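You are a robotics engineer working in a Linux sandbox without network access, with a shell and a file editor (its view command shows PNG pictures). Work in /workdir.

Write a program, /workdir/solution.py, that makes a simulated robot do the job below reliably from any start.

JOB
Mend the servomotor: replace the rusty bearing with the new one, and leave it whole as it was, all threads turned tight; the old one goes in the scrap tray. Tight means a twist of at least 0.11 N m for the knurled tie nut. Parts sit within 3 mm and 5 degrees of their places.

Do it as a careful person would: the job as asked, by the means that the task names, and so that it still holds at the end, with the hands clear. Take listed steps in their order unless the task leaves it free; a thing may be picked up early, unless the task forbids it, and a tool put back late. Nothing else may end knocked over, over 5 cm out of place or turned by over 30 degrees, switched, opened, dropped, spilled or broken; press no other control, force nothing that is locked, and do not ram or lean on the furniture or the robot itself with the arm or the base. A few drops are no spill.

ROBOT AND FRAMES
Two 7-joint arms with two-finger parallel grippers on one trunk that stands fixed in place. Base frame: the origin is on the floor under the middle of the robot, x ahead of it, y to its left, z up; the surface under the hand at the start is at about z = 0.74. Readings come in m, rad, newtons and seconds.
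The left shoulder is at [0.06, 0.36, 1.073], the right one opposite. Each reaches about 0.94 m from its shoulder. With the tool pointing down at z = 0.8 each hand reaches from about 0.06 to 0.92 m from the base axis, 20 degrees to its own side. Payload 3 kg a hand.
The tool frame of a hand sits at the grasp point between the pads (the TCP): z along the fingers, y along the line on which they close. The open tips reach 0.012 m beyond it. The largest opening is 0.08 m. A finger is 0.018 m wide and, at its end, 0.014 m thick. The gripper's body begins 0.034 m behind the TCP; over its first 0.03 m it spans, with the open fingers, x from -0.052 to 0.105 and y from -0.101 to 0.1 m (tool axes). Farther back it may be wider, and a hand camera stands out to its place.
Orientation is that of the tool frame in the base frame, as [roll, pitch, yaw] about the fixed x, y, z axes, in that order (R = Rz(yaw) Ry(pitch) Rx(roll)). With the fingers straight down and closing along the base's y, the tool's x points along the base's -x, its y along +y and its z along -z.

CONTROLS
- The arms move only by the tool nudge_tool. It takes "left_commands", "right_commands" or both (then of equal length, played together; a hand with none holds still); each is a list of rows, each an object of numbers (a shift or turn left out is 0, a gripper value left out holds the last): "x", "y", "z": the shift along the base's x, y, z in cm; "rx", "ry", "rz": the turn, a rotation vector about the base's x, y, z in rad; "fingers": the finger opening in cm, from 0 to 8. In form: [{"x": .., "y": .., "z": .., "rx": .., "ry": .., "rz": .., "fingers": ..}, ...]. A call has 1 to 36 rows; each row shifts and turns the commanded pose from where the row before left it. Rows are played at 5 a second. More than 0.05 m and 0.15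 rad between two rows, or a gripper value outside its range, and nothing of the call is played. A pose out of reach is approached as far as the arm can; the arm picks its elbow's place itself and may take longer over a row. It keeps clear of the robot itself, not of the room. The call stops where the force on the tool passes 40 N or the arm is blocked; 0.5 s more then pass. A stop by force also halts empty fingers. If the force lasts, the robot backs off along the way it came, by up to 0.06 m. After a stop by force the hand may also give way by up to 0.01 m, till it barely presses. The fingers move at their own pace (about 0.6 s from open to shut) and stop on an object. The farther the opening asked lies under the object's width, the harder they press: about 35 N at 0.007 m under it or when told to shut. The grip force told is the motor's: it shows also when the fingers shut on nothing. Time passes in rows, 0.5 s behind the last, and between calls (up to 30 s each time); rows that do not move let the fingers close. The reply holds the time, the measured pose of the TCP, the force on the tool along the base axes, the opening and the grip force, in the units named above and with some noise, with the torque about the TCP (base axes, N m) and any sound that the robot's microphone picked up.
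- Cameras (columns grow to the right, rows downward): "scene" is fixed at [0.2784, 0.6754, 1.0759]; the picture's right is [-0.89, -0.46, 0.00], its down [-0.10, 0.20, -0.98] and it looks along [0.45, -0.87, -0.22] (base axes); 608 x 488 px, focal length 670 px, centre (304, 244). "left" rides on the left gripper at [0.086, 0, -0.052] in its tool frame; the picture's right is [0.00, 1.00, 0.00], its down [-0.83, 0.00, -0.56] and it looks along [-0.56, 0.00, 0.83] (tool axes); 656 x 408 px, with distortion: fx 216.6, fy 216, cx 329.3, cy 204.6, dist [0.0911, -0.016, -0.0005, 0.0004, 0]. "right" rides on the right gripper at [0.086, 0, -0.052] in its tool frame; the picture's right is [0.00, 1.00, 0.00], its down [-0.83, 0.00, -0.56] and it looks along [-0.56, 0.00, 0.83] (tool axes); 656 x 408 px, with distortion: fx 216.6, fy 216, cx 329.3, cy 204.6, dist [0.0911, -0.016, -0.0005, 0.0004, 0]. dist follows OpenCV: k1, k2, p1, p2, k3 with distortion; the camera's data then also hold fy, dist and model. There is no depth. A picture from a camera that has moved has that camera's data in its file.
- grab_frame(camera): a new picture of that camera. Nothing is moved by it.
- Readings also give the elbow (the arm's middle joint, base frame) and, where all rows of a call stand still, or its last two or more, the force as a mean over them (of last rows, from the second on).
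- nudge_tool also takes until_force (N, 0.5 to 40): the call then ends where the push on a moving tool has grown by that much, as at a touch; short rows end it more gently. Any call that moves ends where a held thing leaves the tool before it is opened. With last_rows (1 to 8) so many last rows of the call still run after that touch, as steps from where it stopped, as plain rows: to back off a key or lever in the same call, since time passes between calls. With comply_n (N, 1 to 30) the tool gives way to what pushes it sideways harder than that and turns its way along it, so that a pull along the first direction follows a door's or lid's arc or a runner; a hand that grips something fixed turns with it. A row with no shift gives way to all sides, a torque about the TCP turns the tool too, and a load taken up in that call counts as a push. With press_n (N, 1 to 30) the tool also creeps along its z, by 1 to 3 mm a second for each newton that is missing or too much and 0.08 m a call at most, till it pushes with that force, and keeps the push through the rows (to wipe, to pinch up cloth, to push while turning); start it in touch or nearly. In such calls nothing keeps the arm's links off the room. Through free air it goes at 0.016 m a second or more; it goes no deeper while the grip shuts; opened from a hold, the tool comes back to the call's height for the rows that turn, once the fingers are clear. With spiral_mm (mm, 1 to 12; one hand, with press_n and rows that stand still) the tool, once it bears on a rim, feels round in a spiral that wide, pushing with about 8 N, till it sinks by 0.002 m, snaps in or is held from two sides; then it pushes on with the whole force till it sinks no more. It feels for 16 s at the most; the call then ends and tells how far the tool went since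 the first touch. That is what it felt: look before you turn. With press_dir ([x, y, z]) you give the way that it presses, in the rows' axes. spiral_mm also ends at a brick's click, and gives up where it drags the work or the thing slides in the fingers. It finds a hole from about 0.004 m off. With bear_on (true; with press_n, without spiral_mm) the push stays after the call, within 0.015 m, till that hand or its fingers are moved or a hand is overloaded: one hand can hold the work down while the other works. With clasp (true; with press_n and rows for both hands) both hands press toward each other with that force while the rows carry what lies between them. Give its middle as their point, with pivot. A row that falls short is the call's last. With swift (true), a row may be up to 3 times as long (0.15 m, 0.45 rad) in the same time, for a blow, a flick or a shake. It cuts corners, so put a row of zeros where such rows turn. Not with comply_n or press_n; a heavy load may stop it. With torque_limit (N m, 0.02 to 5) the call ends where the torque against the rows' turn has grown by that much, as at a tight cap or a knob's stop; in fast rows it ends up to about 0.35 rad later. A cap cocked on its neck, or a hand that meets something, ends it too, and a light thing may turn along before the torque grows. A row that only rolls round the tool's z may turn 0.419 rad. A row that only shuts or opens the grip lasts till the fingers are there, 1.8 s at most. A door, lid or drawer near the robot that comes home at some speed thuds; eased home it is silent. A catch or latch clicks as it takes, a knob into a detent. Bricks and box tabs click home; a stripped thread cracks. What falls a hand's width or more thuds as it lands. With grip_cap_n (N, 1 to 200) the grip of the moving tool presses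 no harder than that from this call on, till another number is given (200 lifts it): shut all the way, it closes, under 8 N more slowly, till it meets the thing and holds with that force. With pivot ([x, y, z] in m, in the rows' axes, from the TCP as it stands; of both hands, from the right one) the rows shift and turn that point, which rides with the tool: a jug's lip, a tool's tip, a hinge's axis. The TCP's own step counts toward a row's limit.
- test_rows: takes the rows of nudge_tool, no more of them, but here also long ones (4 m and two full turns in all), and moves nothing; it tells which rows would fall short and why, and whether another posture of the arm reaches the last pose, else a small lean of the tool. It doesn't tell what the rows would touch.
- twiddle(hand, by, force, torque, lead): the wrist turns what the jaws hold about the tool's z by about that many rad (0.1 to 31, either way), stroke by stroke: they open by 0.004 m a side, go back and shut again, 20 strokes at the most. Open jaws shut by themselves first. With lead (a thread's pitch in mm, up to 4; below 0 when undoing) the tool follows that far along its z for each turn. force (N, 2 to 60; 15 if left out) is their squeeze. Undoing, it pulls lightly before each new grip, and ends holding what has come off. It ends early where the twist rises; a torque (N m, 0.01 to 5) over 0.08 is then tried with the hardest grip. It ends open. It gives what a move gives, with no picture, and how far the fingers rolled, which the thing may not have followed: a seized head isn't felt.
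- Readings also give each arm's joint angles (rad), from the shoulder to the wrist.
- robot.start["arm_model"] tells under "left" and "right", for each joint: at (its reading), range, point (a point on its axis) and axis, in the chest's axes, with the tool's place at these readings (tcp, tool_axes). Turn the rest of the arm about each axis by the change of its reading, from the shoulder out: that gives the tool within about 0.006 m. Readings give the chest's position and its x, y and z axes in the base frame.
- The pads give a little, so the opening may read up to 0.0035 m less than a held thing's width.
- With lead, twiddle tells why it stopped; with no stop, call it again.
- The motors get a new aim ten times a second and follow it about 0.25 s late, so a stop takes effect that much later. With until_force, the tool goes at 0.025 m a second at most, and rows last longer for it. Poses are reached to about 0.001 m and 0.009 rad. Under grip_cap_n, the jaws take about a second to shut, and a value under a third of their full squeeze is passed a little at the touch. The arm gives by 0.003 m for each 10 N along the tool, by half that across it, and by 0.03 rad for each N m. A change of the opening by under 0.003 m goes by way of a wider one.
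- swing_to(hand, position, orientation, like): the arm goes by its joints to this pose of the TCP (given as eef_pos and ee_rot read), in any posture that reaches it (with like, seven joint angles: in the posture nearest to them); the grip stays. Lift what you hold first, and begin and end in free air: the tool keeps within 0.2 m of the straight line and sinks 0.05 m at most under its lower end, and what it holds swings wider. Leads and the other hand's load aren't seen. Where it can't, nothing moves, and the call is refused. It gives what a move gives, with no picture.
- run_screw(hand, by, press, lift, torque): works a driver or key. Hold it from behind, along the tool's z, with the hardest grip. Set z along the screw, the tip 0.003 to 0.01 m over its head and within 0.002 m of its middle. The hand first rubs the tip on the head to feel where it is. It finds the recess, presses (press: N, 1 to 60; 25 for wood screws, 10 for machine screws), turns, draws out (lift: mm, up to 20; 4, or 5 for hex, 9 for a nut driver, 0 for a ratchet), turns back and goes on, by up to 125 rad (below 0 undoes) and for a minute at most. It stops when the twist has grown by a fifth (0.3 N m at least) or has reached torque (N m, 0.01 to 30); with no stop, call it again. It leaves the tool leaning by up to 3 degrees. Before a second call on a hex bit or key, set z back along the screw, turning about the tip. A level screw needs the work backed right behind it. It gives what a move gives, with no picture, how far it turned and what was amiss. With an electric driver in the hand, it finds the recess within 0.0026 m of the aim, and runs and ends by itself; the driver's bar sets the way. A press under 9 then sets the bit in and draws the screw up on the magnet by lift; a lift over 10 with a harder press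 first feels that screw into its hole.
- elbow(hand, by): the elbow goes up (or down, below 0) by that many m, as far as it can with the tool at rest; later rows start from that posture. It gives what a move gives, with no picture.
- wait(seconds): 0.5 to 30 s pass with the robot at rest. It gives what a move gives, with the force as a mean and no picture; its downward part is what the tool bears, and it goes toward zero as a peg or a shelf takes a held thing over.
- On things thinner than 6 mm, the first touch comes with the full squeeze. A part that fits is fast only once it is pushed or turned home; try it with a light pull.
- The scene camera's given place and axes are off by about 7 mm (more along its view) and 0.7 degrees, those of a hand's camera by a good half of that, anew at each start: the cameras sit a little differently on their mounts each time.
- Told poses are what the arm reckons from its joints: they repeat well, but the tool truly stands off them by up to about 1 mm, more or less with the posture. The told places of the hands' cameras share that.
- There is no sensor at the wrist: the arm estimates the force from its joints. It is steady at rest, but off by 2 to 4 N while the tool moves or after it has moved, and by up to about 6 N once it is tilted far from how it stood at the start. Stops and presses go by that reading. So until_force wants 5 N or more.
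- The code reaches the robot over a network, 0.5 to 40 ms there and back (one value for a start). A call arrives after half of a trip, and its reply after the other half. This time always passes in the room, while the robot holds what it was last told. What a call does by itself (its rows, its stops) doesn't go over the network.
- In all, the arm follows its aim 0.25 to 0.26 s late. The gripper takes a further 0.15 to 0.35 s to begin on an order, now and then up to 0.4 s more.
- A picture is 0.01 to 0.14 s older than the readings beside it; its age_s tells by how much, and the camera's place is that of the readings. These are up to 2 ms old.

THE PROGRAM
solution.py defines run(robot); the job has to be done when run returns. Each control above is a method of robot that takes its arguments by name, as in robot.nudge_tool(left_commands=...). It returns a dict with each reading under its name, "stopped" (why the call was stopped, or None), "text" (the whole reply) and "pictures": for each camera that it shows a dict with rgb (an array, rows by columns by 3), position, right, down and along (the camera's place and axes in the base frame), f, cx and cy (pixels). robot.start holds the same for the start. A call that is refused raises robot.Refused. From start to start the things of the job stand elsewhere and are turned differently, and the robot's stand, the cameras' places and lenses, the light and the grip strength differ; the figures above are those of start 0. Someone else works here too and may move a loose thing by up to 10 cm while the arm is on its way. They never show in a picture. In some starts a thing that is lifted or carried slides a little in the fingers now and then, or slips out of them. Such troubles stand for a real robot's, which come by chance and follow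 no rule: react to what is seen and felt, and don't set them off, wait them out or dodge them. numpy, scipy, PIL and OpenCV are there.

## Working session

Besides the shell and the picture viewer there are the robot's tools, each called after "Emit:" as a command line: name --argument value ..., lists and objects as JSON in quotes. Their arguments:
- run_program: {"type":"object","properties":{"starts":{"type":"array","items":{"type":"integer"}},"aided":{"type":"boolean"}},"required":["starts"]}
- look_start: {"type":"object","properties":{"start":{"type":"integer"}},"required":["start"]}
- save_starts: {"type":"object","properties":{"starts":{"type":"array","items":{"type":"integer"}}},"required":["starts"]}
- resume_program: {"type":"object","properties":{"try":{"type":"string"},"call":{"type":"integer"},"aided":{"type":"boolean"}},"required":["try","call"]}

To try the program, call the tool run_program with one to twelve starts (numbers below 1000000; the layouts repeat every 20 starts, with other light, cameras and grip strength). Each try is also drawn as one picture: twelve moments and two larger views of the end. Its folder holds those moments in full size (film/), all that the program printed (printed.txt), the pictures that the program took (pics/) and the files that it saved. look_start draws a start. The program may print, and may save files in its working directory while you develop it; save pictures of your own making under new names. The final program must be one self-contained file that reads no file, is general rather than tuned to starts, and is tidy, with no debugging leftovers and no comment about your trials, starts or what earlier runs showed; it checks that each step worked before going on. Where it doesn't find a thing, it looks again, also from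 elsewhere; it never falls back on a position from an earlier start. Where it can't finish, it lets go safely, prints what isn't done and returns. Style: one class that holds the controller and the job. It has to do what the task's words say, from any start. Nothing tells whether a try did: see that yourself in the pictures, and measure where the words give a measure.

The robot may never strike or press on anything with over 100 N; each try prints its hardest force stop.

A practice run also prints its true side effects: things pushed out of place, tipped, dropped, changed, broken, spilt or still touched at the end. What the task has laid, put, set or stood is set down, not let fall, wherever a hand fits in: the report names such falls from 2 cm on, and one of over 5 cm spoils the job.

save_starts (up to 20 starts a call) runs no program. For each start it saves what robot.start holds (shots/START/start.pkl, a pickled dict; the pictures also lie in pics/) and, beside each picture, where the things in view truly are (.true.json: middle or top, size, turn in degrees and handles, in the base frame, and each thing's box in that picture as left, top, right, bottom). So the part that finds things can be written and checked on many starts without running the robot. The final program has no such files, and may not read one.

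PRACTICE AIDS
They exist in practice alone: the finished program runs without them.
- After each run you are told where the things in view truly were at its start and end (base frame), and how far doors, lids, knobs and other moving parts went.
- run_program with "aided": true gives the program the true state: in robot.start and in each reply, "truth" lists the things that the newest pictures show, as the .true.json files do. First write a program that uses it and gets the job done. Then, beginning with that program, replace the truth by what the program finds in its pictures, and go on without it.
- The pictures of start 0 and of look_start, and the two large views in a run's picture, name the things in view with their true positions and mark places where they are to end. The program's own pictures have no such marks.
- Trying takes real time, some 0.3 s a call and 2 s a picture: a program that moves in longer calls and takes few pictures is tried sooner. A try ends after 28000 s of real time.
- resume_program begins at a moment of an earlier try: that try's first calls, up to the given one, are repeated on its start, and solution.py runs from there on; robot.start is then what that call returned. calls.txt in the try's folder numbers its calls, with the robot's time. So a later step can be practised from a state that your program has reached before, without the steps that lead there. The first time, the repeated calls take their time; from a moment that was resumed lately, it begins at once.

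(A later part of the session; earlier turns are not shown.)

View /workdir/runs/032_start562054/film.png

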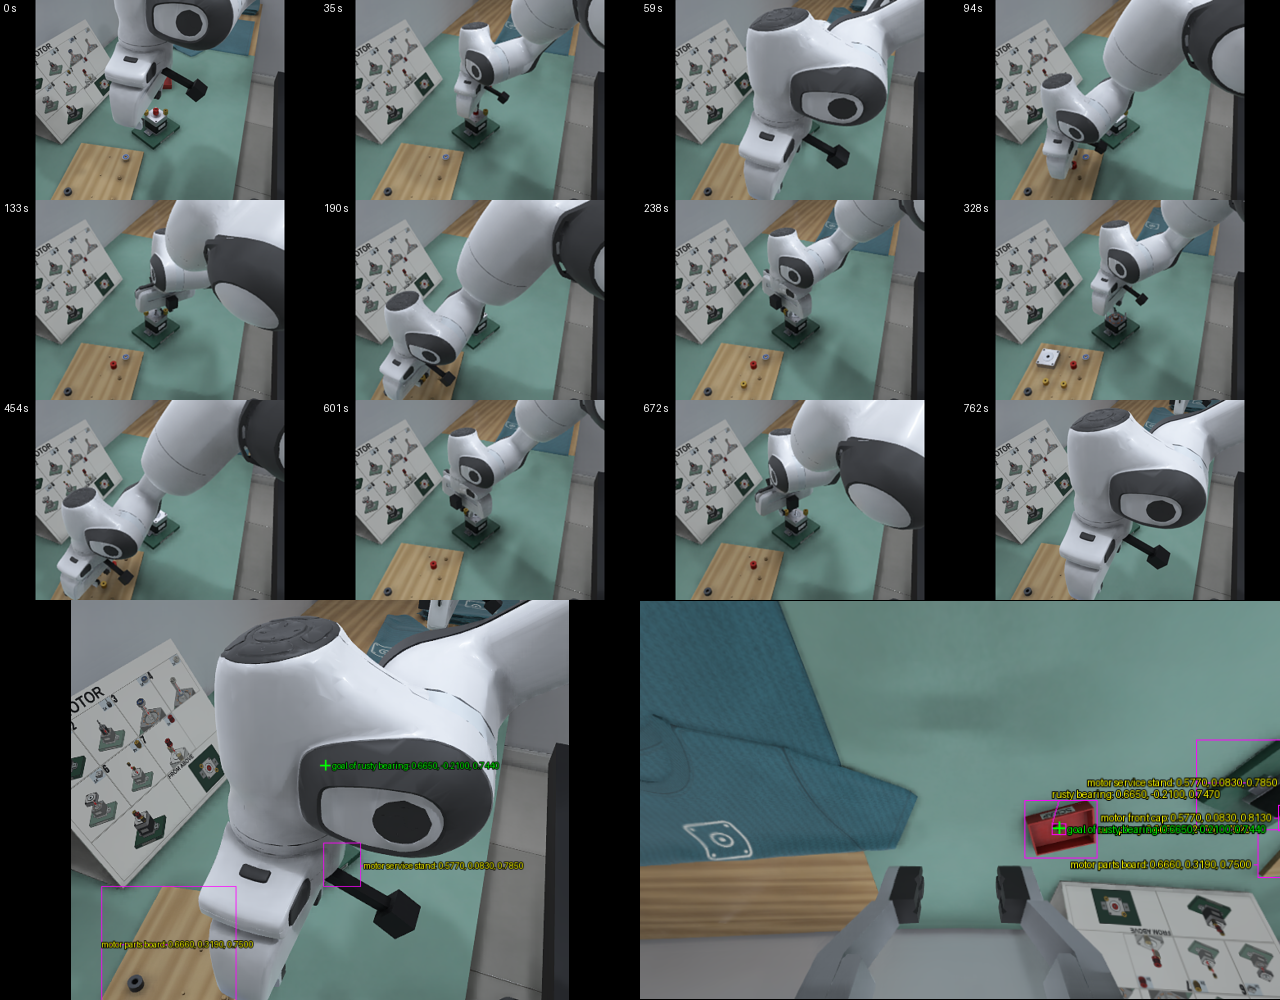

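View /workdir/runs/032_start686138/film.png

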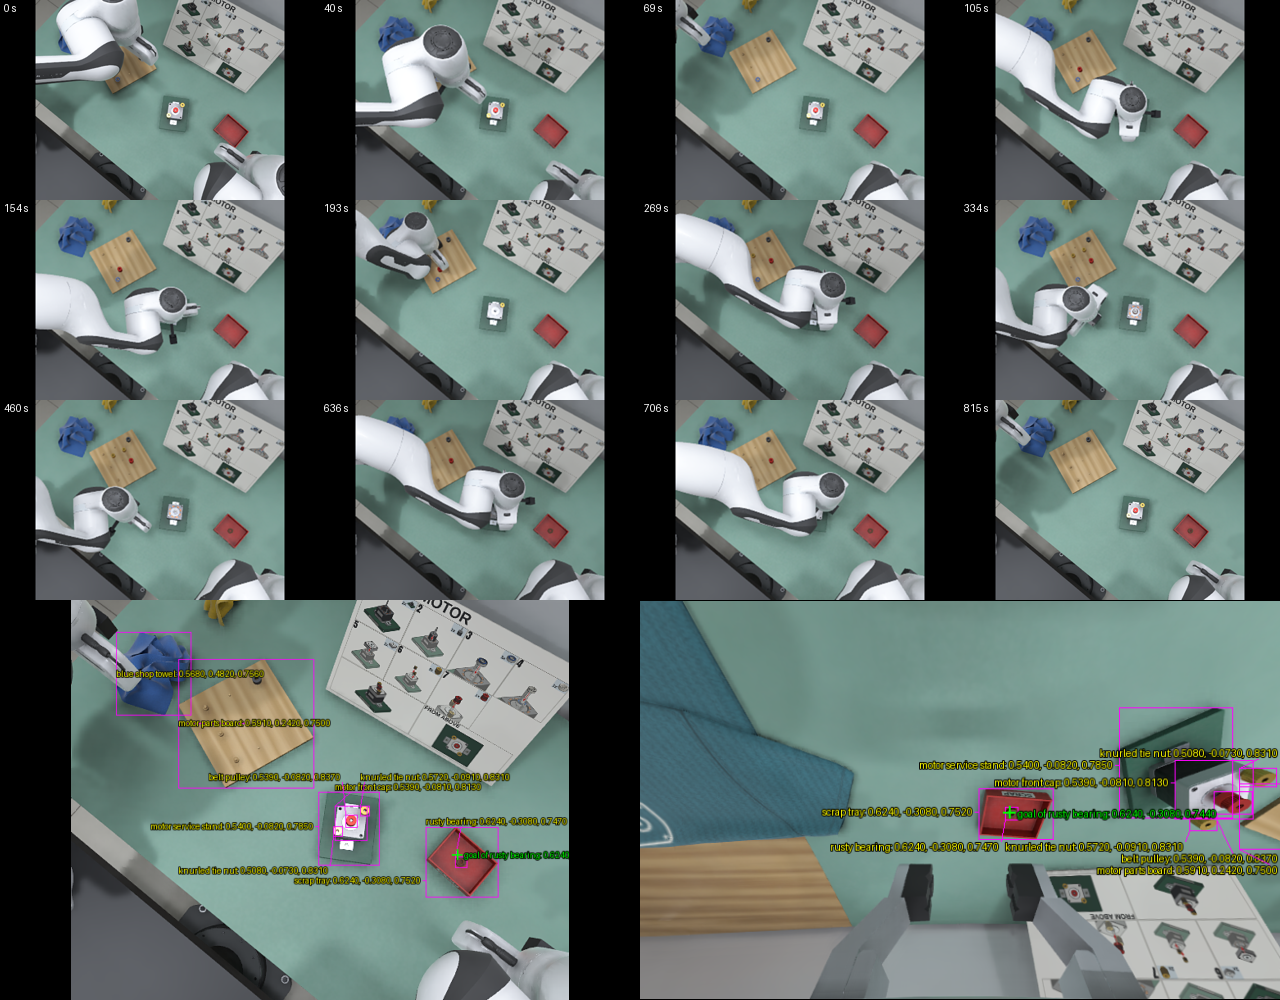

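```bash
cd /workdir; sed -n 1,420p solution.py
```

```text
"""Replaces the rusty bearing of the servomotor, guided by the hand cameras and by touch.

Poses are 4 x 4 matrices in the base frame. Every thing is a list of upright rounded boxes in mm, given as
(x, y, half length, half width, corner radius, bottom, top); a box without height is a mark on a face.
The edges of these boxes are fitted to the pictures, and the same boxes tell where the fingers have room.
"""
import functools
import itertools
import math

import cv2
import numpy as np
from scipy.spatial.transform import Rotation

MM = 0.001
UP = np.array([0.0, 0.0, 1.0])


def disc(radius, bottom, top=None, x=0.0, y=0.0):
    return x, y, radius, radius, radius, bottom, bottom if top is None else top


def placed(position, turn=(0.0, 0.0, 0.0)):
    """The pose with this position and this roll, pitch and yaw."""
    pose = np.eye(4)
    pose[:3, :3], pose[:3, 3] = Rotation.from_euler('xyz', turn).as_matrix(), position
    return pose


def turned(vector):
    return Rotation.from_rotvec(vector).as_matrix()


def hand_pose(position, yaw, pitch):
    """The tool points down; a positive pitch raises the side of the camera."""
    return placed(position, (0, math.pi + pitch, yaw))


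def shifted(pose, shift):
    return placed(shift) @ pose


def to_world(pose, points):
    return points @ pose[:3, :3].T + pose[:3, 3]


def to_local(pose, points):
    return (points - pose[:3, 3]) @ pose[:3, :3]


def heading(pose):
    return math.atan2(-pose[0, 1], pose[1, 1])


def tilt(pose):
    return math.acos(np.clip(pose[2, 2], -1, 1))


def wrap(angle, middle=0.0, period=2 * math.pi):
    return middle + (angle - middle + period / 2) % period - period / 2


def best(matches):
    """Of pairs of a pose and a score, the one that scores highest."""
    return max(matches, key=lambda match: match[1], default=(None, 0.0))


def apart(pose, other):
    """The distance between two poses, seen from above."""
    return math.dist(pose[:2, 3], other[:2, 3])


def circle(count):
    angle = np.arange(count) * 2 * math.pi / count
    return np.c_[np.cos(angle), np.sin(angle)]


def grid(radius, step, heights=(0.0,)):
    """Evenly spaced shifts within a circle, at each of the heights."""
    ticks = step * np.arange(-round(radius / step), round(radius / step) + 1)
    return np.array([(x, y, z) for x in ticks for y in ticks for z in heights if math.hypot(x, y) < 1.05 * radius])


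def sample(image, pixels):
    return cv2.remap(image, pixels.astype(np.float32), None, cv2.INTER_LINEAR)


@functools.lru_cache(maxsize=1000)
def rims(box):
    """Points on the lower and the upper rim of a box, in mm, and the direction of the rim at each."""
    x, y, a, b, r, bottom, top = box
    if a == r:
        rim = r * circle(int(12 + 3 * r))
        along = rim[:, ::-1] * (-1, 1) / r
    else:
        u, v = (np.linspace(r + 1 - half, half - r - 1, int(half / 2))[:, None] for half in (a, b))
        rim = np.concatenate([np.r_[u * (1, 0) + (0, s * b), v * (0, 1) + (s * a, 0)] for s in (-1, 1)])
        along = np.tile(np.repeat(np.eye(2), (len(u), len(v)), 0), (2, 1))
    levels = sorted({bottom, top})
    return (np.concatenate([np.c_[rim + (x, y), np.full(len(rim), z)] for z in levels]),
            np.tile(np.c_[along, np.zeros(len(rim))], (len(levels), 1)))


def rim_points(things):
    """Points on all rims of these things, in the base frame."""
    return np.concatenate([np.empty((0, 3)), *(to_world(pose, MM * np.concatenate([rims(box)[0] for box in boxes]))
                                               for boxes, pose in things if boxes)])


def depth_of_tips(pitch):
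    """How far the finger tips reach below the tool's point."""
    return TIPS * math.cos(pitch) + 0.009 * abs(math.sin(pitch))


def beside(u, v, box):
    """How far places are outside of a box as seen from above, in mm; below zero within it."""
    x, y, a, b, r = box[:5]
    du, dv = abs(u - x) - a + r, abs(v - y) - b + r
    return np.hypot(du.clip(0), dv.clip(0)) + np.maximum(du, dv).clip(None, 0) - r


def hand_shape(width, opening):
    """The fingers on their way from open to this width, the body with its plug, the wrist and the camera."""
    inner, way = round(width / 2 / MM, 1), round((opening - width) / 4 / MM, 1)
    fingers = [(0, side * (inner + way + b), a, way + b, 0, bottom, top) for side in (-1, 1)
               for a, b, bottom, top in ((9, 7.5, 5, 12), (9, 9, -4, 5), (9, 12, -15, -4), (10, 14, -34, -15))]
    return [*fingers, (0, 0, 25, 101, 5, -45, -34), (0, 0, 33, 101, 5, -100, -45), (-26, 0, 26, 24, 2, -100, -44),
            disc(50, -170, -100), (66, 0, 16, 25, 2, -90, -37), (93, 0, 12, 25, 2, -90, -45)]


OVER = placed(0, (math.pi, 0, 0))  # turns a pose upside down

STUDS = ((-23.5, 23.5), (23.5, -23.5))
NUT = [disc(8.4, -3.5, 9.5), disc(5, -9.5, -3.5), disc(2.4, 9.5), disc(2.4, -9.5)]
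SHAPES = {
    'stand': [(0, 0, 70.5, 55.5, 0.5, 0, 14.5), (0, 0, 29, 29, 3, 14.5, 28.5), (0, 0, 28.8, 28.8, 3, 28.5, 62),
              disc(20, 62), disc(6, 62, 66), disc(4, 66, 87.5), disc(3.2, 87.5, 102), disc(2.3, 103),
              *(disc(2.5, 62, 90, x, y) for x, y in STUDS), *((x, 0, 9.5, 14, 0.5, 14.5, 24) for x in (-38.5, 38.5))],
    'board': [(0, 0, 110, 110, 0.5, 0, 9), disc(10, 9, 21, -70, 70), disc(4, 21, 21, -70, 70),
              *(disc(6, 9, 15, x, -60) for x in (-70, 0, 70)), *(disc(3.8, 15, 21, x, -60) for x in (-70, 0, 70)),
              *(disc(2.2, 9, 14, x, y) for x, y in ((70, -4), (0, 0), (-70, 0)))],
    'tray': [(0, 0, 52, 42, 0.5, 0, 4), *((x, 0, 1.5, 45, 0.2, 0, 24) for x in (-53.5, 53.5)),
             *((0, y, 55, 1.5, 0.2, 0, 24) for y in (-43.5, 43.5))],
    'pulley': [disc(10, -9, 9), disc(10, -3), disc(3.2, 9), disc(3.2, -9)],
    'first nut': NUT,
    'second nut': NUT,
    'cap': [(0, 0, 29, 29, 3, -10, 10), disc(16.6, 10, 11.5), disc(5.2, 11.5),
            *(disc(2.6, z, z, x, y) for x in (-23.5, 23.5) for y in (-23.5, 23.5) for z in (-10, 10)),
            disc(11.2, -10)],
    'spacer': [disc(8, -3, 3), disc(4.2, 3), disc(4.2, -3)],
    'rusty bearing': [disc(11, -3.5, 3.5), disc(4.1, 3.5), disc(4.1, -3.5)],
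    'new bearing': [disc(11, -3.5, 3.5), *(disc(r, z) for r in (4.1, 6.2, 9) for z in (-3.5, 3.5))],
}
FURNITURE = ('stand', 'board', 'tray')
NUTS = ('first nut', 'second nut')
RINGS = ('spacer', 'rusty bearing', 'new bearing')

# The middle of each part on the whole motor, in mm in the frame of the stand.
SEATS = {'rusty bearing': (0, 0, 69.5), 'new bearing': (0, 0, 69.5), 'spacer': (0, 0, 76), 'cap': (0, 0, 72),
         'first nut': (*STUDS[0], 91.5), 'second nut': (*STUDS[1], 91.5), 'pulley': (0, 0, 97)}

# Colours as the logarithms of red over green, blue over green and brightness, relative to the green mat.
MAT, WOOD, RED, STEEL = (0, 0, 0), (0.39, -0.21, -0.1), (1.2, 0.03, -0.45), (0.25, 0.08, 0)
BRASS, RUST, BLUE = (0.42, -0.58, -0.3), (0.6, -0.1, -1.0), (0.1, 0.3, -0.2)
COLOURS = {'stand': [STEEL], 'board': [WOOD], 'tray': [RED], 'pulley': [RED], 'first nut': [BRASS],
           'second nut': [BRASS], 'cap': [STEEL], 'spacer': [STEEL], 'rusty bearing': [RUST],
           'new bearing': [BLUE, STEEL]}

# How many mm over its middle the tool grips each part.
GRIPS = {'pulley': 6, 'first nut': 7.5, 'second nut': 7.5, 'cap': 6, 'spacer': 10.2, 'rusty bearing': 6.5,
         'new bearing': 6}

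# Places on the board, in mm in its frame: the middle of the new bearing on its peg, and where the parts are laid.
SPARE = (70, -60, 18.5)
PARKING = {'pulley': (35, -30), 'first nut': (-35, -25), 'second nut': (-35, 30), 'cap': (45, 55), 'spacer': (0, -90)}

MOTOR_FACE, STUD_TOP, SHAFT_TOP, MOTOR_TOP = 0.062, 0.090, 0.103, 0.106  # heights over the table
THREAD = 0.005                         # from a loose nut on its stud down to the cap
THREAD_TURN = 43.0                     # radians over that way

HANDS = ('right', 'left')
CAMERA = np.array([0.086, 0, -0.052])  # in the frame of the tool
PADS = 0.001                           # by how much the opening reads under the width of a held part
TIPS = 0.012                           # from the tool's point to the finger tips
HIGH, LOW = 0.145, 0.065               # height of the tool over the table on its ways, at the motor and away from it
WRIST = (-3.23, 1.66)                  # range of the last joint, less a margin
EASY = [0, 0, 0, 2.2, 0, 1.0, 0]       # joint angles with the elbow up and the shoulder untwisted
REACH = 0.79                           # from a shoulder, seen from above
LEAN, STEEP = 0.58, 0.9                # most pitch for setting down, and the pitch for gripping a toppled part
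UPRIGHT = 0.25                         # most tilt of a part in the hand that is made up for on the motor
TRIES = 5                              # for each step of the job

# How far a part is expected to be off a guess in x, y, z and about these axes, lying level or in any way.
LEVEL, FREE = (0.002, 0.002, 0, 0, 0, 0.1), (0.002, 0.002, 0.002, 0.1, 0.1, 0.1)


class MotorRepair:
    """Controller and job. A check that fails raises RuntimeError, upon which its step is started afresh."""

    def __init__(self, robot):
        self.robot, self.state = robot, robot.start
        self.table = 0.74
        self.mount = {hand: np.zeros(6) for hand in HANDS}  # shift and turn of each camera on its mount
        self.mat = {}                                       # colour of the mat in each camera
        self.poses = {}                                     # the furniture, and the loose parts that are known
        self.fitted = set(SEATS) - {'new bearing'}          # the parts on the motor
        self.lost = {}                                      # the last known pose of each missing part
        self.held, self.grasp, self.width = None, np.eye(4), 0.0
        self.bumps, self.doubts, self.tried = [], [], []    # obstacles felt, matches that were empty, grips tried
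        self.undone = dict.fromkeys(NUTS, 0.0)              # how far each nut has been unscrewed
        self.aim = {}                                       # the commanded pose of each hand
        for hand in HANDS:
            self.hand = hand
            self.resync()

    # ---- Readings and the model of the work place

    @property
    def side(self):
        return 1 if self.hand == 'left' else -1

    def read(self, key):
        return self.state[f'{self.hand}_{key}']

    def tool(self):
        return placed(self.read('eef_pos'), self.read('ee_rot'))

    def seat(self, name):
        return self.poses['stand'] @ placed(np.array(SEATS[name]) * MM)

    def where(self, name):
        if name == self.held:
            return self.tool() @ self.grasp
        return self.seat(name) if name in self.fitted else self.poses[name]

    def shape(self, name, without=()):
        """The boxes of a thing; those of the stand include the parts that are on the motor."""
        boxes = list(SHAPES[name])
        for part in sorted(self.fitted.difference(without)) if name == 'stand' else ():
            u, v, w = SEATS[part]
            boxes += [(x + u, y + v, a, b, r, bottom + w, top + w) for x, y, a, b, r, bottom, top in SHAPES[part]]
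        return boxes

    def things(self, *without):
        """Shape and pose of all that is known to stand on the table."""
        return [(self.shape(name, without), pose) for name, pose in self.poses.items() if name not in without]

    @staticmethod
    def extent(name):
        """Radius of a part, and the height of its middle over its foot."""
        return SHAPES[name][0][2] * MM, -min(box[5] for box in SHAPES[name]) * MM

    @staticmethod
    def clearance(points, things):
        """The distance from each point to the nearest box, below zero inside of one."""
        nearest = np.full(points.shape[:-1], 1.0)
        for boxes, pose in things:
            u, v, w = np.moveaxis(to_local(pose, points) / MM, -1, 0)
            for *box, bottom, top in boxes:
                if top > bottom:
                    side, over = beside(u, v, box), np.maximum(bottom - w, w - top)
                    gap = np.hypot(side.clip(0), over.clip(0)) + np.maximum(side, over).clip(None, 0)
                    nearest = np.minimum(nearest, gap * MM)
        return nearest

    def has_room(self, name, pose, shifts=np.zeros(3)):
        """Whether a part in this pose would be outside of all other things, at each of the shifts."""
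        ring = to_world(pose, np.c_[0.75 * self.extent(name)[0] * circle(12), np.zeros(12)])
        return self.clearance(np.r_[ring, ring + 0.003 * UP] + shifts[..., None, :], self.things(name)).min(-1) > -MM

    def back(self):
        """How far ahead the furniture reaches; behind that there may be tall things."""
        return max(self.poses[name][0, 3] + SHAPES[name][0][2] * MM for name in FURNITURE if name in self.poses) + 0.03

    def safe_level(self, places, pitch):
        """The least height of the tool over these places: clear of all things, and low so that nothing falls far."""
        level = np.full(len(places), self.table + LOW)
        for name, pose in self.poses.items():
            top = pose[2, 3] + (MOTOR_TOP if name == 'stand' else 0 if name in FURNITURE else self.extent(name)[0])
            gap = np.linalg.norm(places[:, :2] - pose[:2, 3], axis=1) - 0.09 - 0.1 * (abs(pitch) > 0.1)
            level = np.maximum(level, top + HIGH - MOTOR_TOP - 0.6 * gap.clip(0))
        return level + 0.04 * max(0.0, -pitch)

    def floor(self, points):
        """The height of the face that a part would lie on at each of these places."""
        heights = np.full(points.shape[:-1], self.table)
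        for name in FURNITURE:
            u, v, _ = np.moveaxis(to_local(self.poses[name], points) / MM, -1, 0)
            for *box, bottom, top in self.shape(name):
                if top > bottom and min(box[2:4]) > 5:
                    heights = np.maximum(heights, self.table + top * MM * (beside(u, v, box) < 0))
        return heights

    # ---- Pictures

    def make_view(self, picture):
        """A picture of the hand's camera with its colours, its optics and what the hand hides of it."""
        image = cv2.GaussianBlur(picture['rgb'].astype(np.float32), (0, 0), 0.8)
        red, green, blue = np.moveaxis(np.log(image + 8), -1, 0)
        colour = np.dstack([red - green, blue - green, np.log(image.mean(2) + 8)])
        if self.hand not in self.mat:
            greenish = (colour[..., 0] < -0.08) & (colour[..., 1] < 0.05)
            self.mat[self.hand] = np.median(colour[greenish | ~greenish.any()], 0)
        half = self.read('grip_width') / 2 / MM
        fingers = [(0, side * (half + b - 1), a, b, 0, bottom, top) for side in (-1, 1)
                   for a, b, bottom, top in ((10, 9, -12, 13), (13, 15, -45, -8))]
        blockers = [(fingers, self.tool())] + ([(SHAPES[self.held], self.where(self.held))] if self.held else [])
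        return {'hand': self.hand, 'image': image, 'colour': colour - self.mat[self.hand], 'blockers': blockers,
                'eye': np.array(picture['position']),
                'axes': np.array([picture[axis] for axis in ('right', 'down', 'along')]),
                'focal': np.array([picture['f'], picture.get('fy', picture['f'])]),
                'centre': np.array([picture['cx'], picture['cy']]), 'dist': picture.get('dist', [0.0] * 5)}

    def camera(self, view, mount=None):
        """Place and axes of the camera, corrected by the way it sits on its mount."""
        mount = self.mount[view['hand']] if mount is None else mount
        return view['eye'] + mount[:3] @ view['axes'], turned(-mount[3:]) @ view['axes']

    def project(self, view, points, mount=None):
        """The pixels at which points in the base frame show."""
        eye, axes = self.camera(view, mount)
        ray = (points - eye) @ axes.T
        depth = np.maximum(ray[..., 2], MM)
        x, y = np.clip(ray[..., 0] / depth, -1.8, 1.8), np.clip(ray[..., 1] / depth, -1.2, 1.2)
        k1, k2, p1, p2, k3 = view['dist']
        r2 = x * x + y * y
        gain = 1 + r2 * (k1 + r2 * (k2 + r2 * k3))
        bent = np.stack([x * gain + 2 * p1 * x * y + p2 * (r2 + 2 * x * x),
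                         y * gain + 2 * p2 * x * y + p1 * (r2 + 2 * y * y)], -1)
        return view['centre'] + view['focal'] * bent

    def visible(self, view, points, things):
        """Which points lie in the picture and are hidden neither by these things nor by the hand."""
        pixels = self.project(view, points)
        seen = np.all((pixels > 3) & (pixels < np.array(view['image'].shape[1::-1]) - 4), 1)
        sides = circle(24)
        normals = np.r_[np.c_[sides, np.zeros(24)], [UP, -UP]]
        eye = self.camera(view)[0]
        for boxes, pose in [*things, *view['blockers']]:
            start, end = to_local(pose, points) / MM, to_local(pose, eye) / MM
            height, rate = start @ normals.T, (end - start) @ normals.T + 1e-9
            for x, y, a, b, r, bottom, top in boxes:
                if top > bottom:
                    limit = np.r_[sides @ (x, y) + abs(sides) @ (a - r, b - r) + r, top, -bottom] - 0.2
                    crossing = (limit - height) / rate
                    seen &= np.where(rate < 0, crossing, 0).max(1) >= np.where(rate > 0, crossing, 1).min(1)
        return seen

    def outline(self, view, boxes, pose, others):
        """Visible points on the edges of a shape: in its own frame, in the picture, and the edges' normals there."""
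        eye = to_local(pose, self.camera(view)[0]) / MM
        points, tangents = [], []
        for box in boxes:
            x, y, a, _, r, bottom, top = box
            points.append(rims(box)[0])
            tangents.append(rims(box)[1])
            distance = math.hypot(eye[0] - x, eye[1] - y)
            if a == r and top - bottom > 3 and distance > 1.5 * r:
                z = np.arange(bottom + 1, top, 2.0)[:, None]
                for side in (-1, 1):
                    angle = math.atan2(eye[1] - y, eye[0] - x) + side * math.acos(r / distance)
                    points.append(z * UP + (x + r * math.cos(angle), y + r * math.sin(angle), 0))
                    tangents.append(0 * z + UP)
        points, tangents = np.concatenate(points) * MM, np.concatenate(tangents)
        seen = self.visible(view, to_world(pose, points), [(boxes, pose), *others])
        points, tangents = points[seen], tangents[seen]
        pixels = self.project(view, to_world(pose, points))
        step = self.project(view, to_world(pose, points + 1e-4 * tangents)) - pixels
        return points, pixels, step[:, ::-1] * (1, -1) / (np.linalg.norm(step, axis=1, keepdims=True) + 1e-12)

    @staticmethod
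    def nearest_edges(view, pixels, normals, reach):
        """For each pixel, the best edge within reach along its normal, and how distinct it is."""
        steps = np.arange(-reach - 1, reach + 1.01, 0.5)
        line = (pixels[:, None] + normals[:, None] * steps[:, None]).astype(np.float32)
        aside = (normals[:, None, ::-1] * (1, -1)).astype(np.float32)
        profile = np.mean([cv2.remap(view['image'], line + k * aside, None, cv2.INTER_LINEAR,
                                     borderMode=cv2.BORDER_REPLICATE) for k in (-1, 0, 1)], 0)
        slope = np.linalg.norm(profile[:, 2:] - profile[:, :-2], axis=2) / (profile.mean((1, 2))[:, None] + 30)
        before, peak, after = slope[:, :-2], slope[:, 1:-1], slope[:, 2:]
        merit = np.sqrt(peak) * (peak > before) * (peak >= after) * np.exp(-(steps[2:-2] / reach) ** 2)
        chosen = np.arange(len(pixels)), merit.argmax(1)
        fraction = np.clip((after - before)[chosen] / ((2 * peak - before - after)[chosen] + 1e-6), -1, 1)
        shift = steps[2:-2][chosen[1]] + 0.25 * fraction
        return pixels + normals * shift[:, None], (merit[chosen] > 0) * np.clip((peak[chosen] - 0.025) / 0.08, 0, 1)

    def fit(self, views, boxes, start, spread, others=(), axes=np.eye(3), spans=(4, 3, 2, 2)):
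        """Draws a shape onto the edges in the pictures. Returns its pose and the share of its edges that were met.

        spread tells how far it is expected to shift along and turn about the axes; six more numbers free the
        mount of the camera in the same way. spans tells how many pixels away each round looks for edges.
        """
        hand, mount = views[0]['hand'], self.mount[views[0]['hand']]
        spread = np.r_[spread, np.zeros(12 - len(spread))]
        free = (np.eye(12) * spread)[spread > 0]

        def moved(amount):
            change, pose = amount @ free, start.copy()
            pose[:3, 3] += axes @ change[:3]
            pose[:3, :3] = turned(axes @ change[3:6]) @ start[:3, :3]
            return pose, mount + change[6:]

        def misses(amount):
            pose, new_mount = moved(amount)
            return np.concatenate([np.sum((self.project(view, to_world(pose, points), new_mount) - edges) * normals, 1)
                                   for view, points, normals, edges, _ in matches])

        amount = np.zeros(len(free))
        for reach in spans:
            matches = []
            for view in views:
                points, pixels, normals = self.outline(view, boxes, moved(amount)[0], others)
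                if len(points) > 8:
                    matches.append((view, points, normals, *self.nearest_edges(view, pixels, normals, reach)))
            if not matches:
                return start, 0.0
            strength, miss = np.concatenate([match[4] for match in matches]), misses(amount)
            slopes = np.array([(misses(amount + 1e-3 * e) - miss) / 1e-3 for e in np.eye(len(free))]).T
            for _ in range(6):
                weighted = slopes.T * strength / (1 + (4 * miss / reach) ** 2) ** 2
```

```bash
cd /workdir; cp solution.py dev/good_032.py; cat dev/mk.sh; cat dev/debug.py; cat dev/lg.sh
```

```text
#!/bin/sh
cd /workdir; cat dev/p1.py dev/p2.py dev/p3.py "$@" > solution.py; python -m py_compile solution.py && wc -l solution.py


import pickle, traceback, sys
LOG = open('log.txt', 'w')
def log(*a): print(*a, file=LOG, flush=True)
WORD={'stand':'stand','board':'board','tray':'tray','pulley':'pulley','first nut':'nut','second nut':'nut','cap':'cap','spacer':'spacer','rusty bearing':'rusty','new bearing':'new bearing'}
np.set_printoptions(suppress=True)
def brief(p): return f'{(p[:3,3]*1000).round(1)} h={math.degrees(math.atan2(p[1,2],p[0,2])-math.pi/2 if abs(p[2,2])<.5 else heading(p)):.0f} t={math.degrees(tilt(p)):.0f}'
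class Debug(MotorRepair):
    n = 0; truth = []
    def call(s, control, **k):
        who = sys._getframe(1)
        while who.f_code.co_name in ('move', 'height', 'grip', 'travel', 'call', 'rise'): who = who.f_back
        try: super().call(control, **k)
        finally:
            L = s.state; T = s.tool()
            extra = [l[:170] for l in L['text'].split('\n') if not l.startswith(('left', 'right', 'chest', 'time', 'truth', 'stop'))]
            nuts = [t for t in L.get('truth') or [] if 'nut' in t['name'] and np.linalg.norm(t['centre'] - T[:3, 3]) < 0.02]
            if nuts: extra.append(f"nut {nuts[0]['yaw']} {nuts[0]['centre'][2]} {nuts[0]['tilt']}"); s.nut = nuts[0]['yaw']
            if any('crack' in x for x in extra): print('CRACK', L['time'])
            log(f"{who.f_code.co_name} { {a:b for a,b in k.items() if 'commands' not in a} or ''} t={L['time']} p={(T[:3,3]*1000).round(1)} e={((T[:3,3]-s.aim[s.hand]['position'])*1000).round(1)} yaw={math.degrees(heading(T)):.0f} pitch={math.degrees(math.atan2(T[2,0],-T[2,2])):.0f} F={s.read('force')} w={s.read('grip_width')} g={s.read('grasp_force')} q7={s.read('joint angles')[6]} {str(L['stopped'] or '')[:130]} {extra or ''}")
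    def look(s):
        tag = sys._getframe(1).f_code.co_name
        r = s.robot.grab_frame(camera=s.hand); pic = dict(r['pictures'][s.hand]); s.trim(); view = s.make_view(pic)
        pic['png'] = cv2.imencode('.png', pic.pop('rgb'))[1]
        s.truth = [t for t in r.get('truth') or [] if 'centre' in t]
        model = {k: getattr(s, k) for k in ('table', 'mount', 'mat', 'poses', 'fitted', 'lost', 'held', 'grasp', 'bumps', 'doubts', 'tried', 'width', 'undone', 'hand')}
        pickle.dump(dict(pic=pic, hand=s.hand, read={k: v for k, v in s.state.items() if k not in ('pictures', 'truth')}, truth=s.truth, model=model), open(f'v{s.n:03d}_{tag}.pkl', 'wb'))
        log(f'LOOK v{s.n:03d}_{tag}'); s.n += 1
        return view
    def versus(s, name, p):
        c = [t for t in s.truth if WORD[name] in t['name']]
        if not c: return ''
        t = min(c, key=lambda t: np.linalg.norm(t['centre'] - p[:3, 3]))
        return f"err={((p[:3,3]-t['centre'])*1000).round(1)} true yaw={t['yaw']} tilt={t['tilt']}"
    def match(s, view, name, pose, spread, **k):
        p, q = super().match(view, name, pose, spread, **k); who = sys._getframe(1).f_code.co_name
        if who == '<genexpr>': who = sys._getframe(2).f_code.co_name
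        if who == 'recognise': who = sys._getframe(2).f_code.co_name
        if who == 'best': who = sys._getframe(3).f_code.co_name
        if who not in ('spot_part', 'spot_leaning') and (who != 'spot_on_motor' or q > .4): log(f'   MATCH {who} {name} q={q:.2f}', brief(p), s.versus(name, p))
        return p, q
    def spot_part(s, view, name, near):
        r = super().spot_part(view, name, near)
        for p, q in r[:3]: log(f'   SPOT {name} q={q:.2f}', brief(p), s.versus(name, p))
        return r
    def spot_furniture(s, view, name):
        p, q = super().spot_furniture(view, name); log(f'   FURN {name} q={q:.2f}', p is not None and (brief(p), s.versus(name, p))); return p, q
    def calibrate(s, views, pose):
        p, q = super().calibrate(views, pose); log(f'   CAL q={q:.2f}', brief(p), s.versus('stand', p), (s.mount[s.hand]*1000).round(1)); return p, q
    def see_grasp(s, view):
        old, lean = s.grasp.copy(), s.lean(); super().see_grasp(view); d = (s.grasp - old)[2, 3]*1000
        log(f'   GRASP {s.held} {(s.grasp[:3,3]*1000).round(1)} slid={d:.1f} lean={math.degrees(s.lean()):.0f}', s.versus(s.held, s.where(s.held)))
        if abs(d) > 1.6 or abs(s.lean() - lean) > 0.06: print(f'slid {s.held} {d:.1f} {math.degrees(s.lean() - lean):.0f}')
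    def plan_grip(s, name, pose):
        r = super().plan_grip(name, pose); log(f'   PLAN {name}', (r[0]*1000).round(1), np.degrees(r[1:3]).round(), round(r[4], 3), 'crowd', round(s.crowding(name, *r), 2)); return r
    def search(s, name, wanted):
        log('## search', name); r = super().search(name, wanted); log('## FOUND', name, brief(r), s.versus(name, r)); return r
    def examine(s, name, pose):
        p, q = super().examine(name, pose); log(f'## EXAM {name} q={q:.2f}', brief(p), s.versus(name, p)); return p, q
    nut = None
    def screw_down(s, name):
        first = s.nut; super().screw_down(name)
        if first is not None: print('beyond', wrap(first - s.nut, 0, 360), end='; ')
    def carry_out(s, step, *a):
        log('## STEP', step.__name__, *a)
        def logged(*a):
            try: step(*a)
            except (RuntimeError, s.robot.Refused) as e: log('## TROUBLE', e); raise
        return super().carry_out(logged, *a)

def run(robot):
    job = Debug(robot)
    try: job.run()
    except Exception: print(traceback.format_exc()[-900:])
    print('t', job.state['time'], 'looks', job.n)
#!/bin/sh
# lg.sh RUN ranges
sed -n "$2" /workdir/runs/$1/log.txt | sed "s/grip_cap_n/cap/; s/ g=[-0-9.]*//; s/'until_force': //; s/{'cap': 200} //; s/stopped in row \([0-9]*\) ([a-z]* hand): /STOP\1 /; s/the force on the tool changed by as much as was asked.*one/touch/; s/true //; s/  */ /g" | cut -c1-${3:-190}
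```

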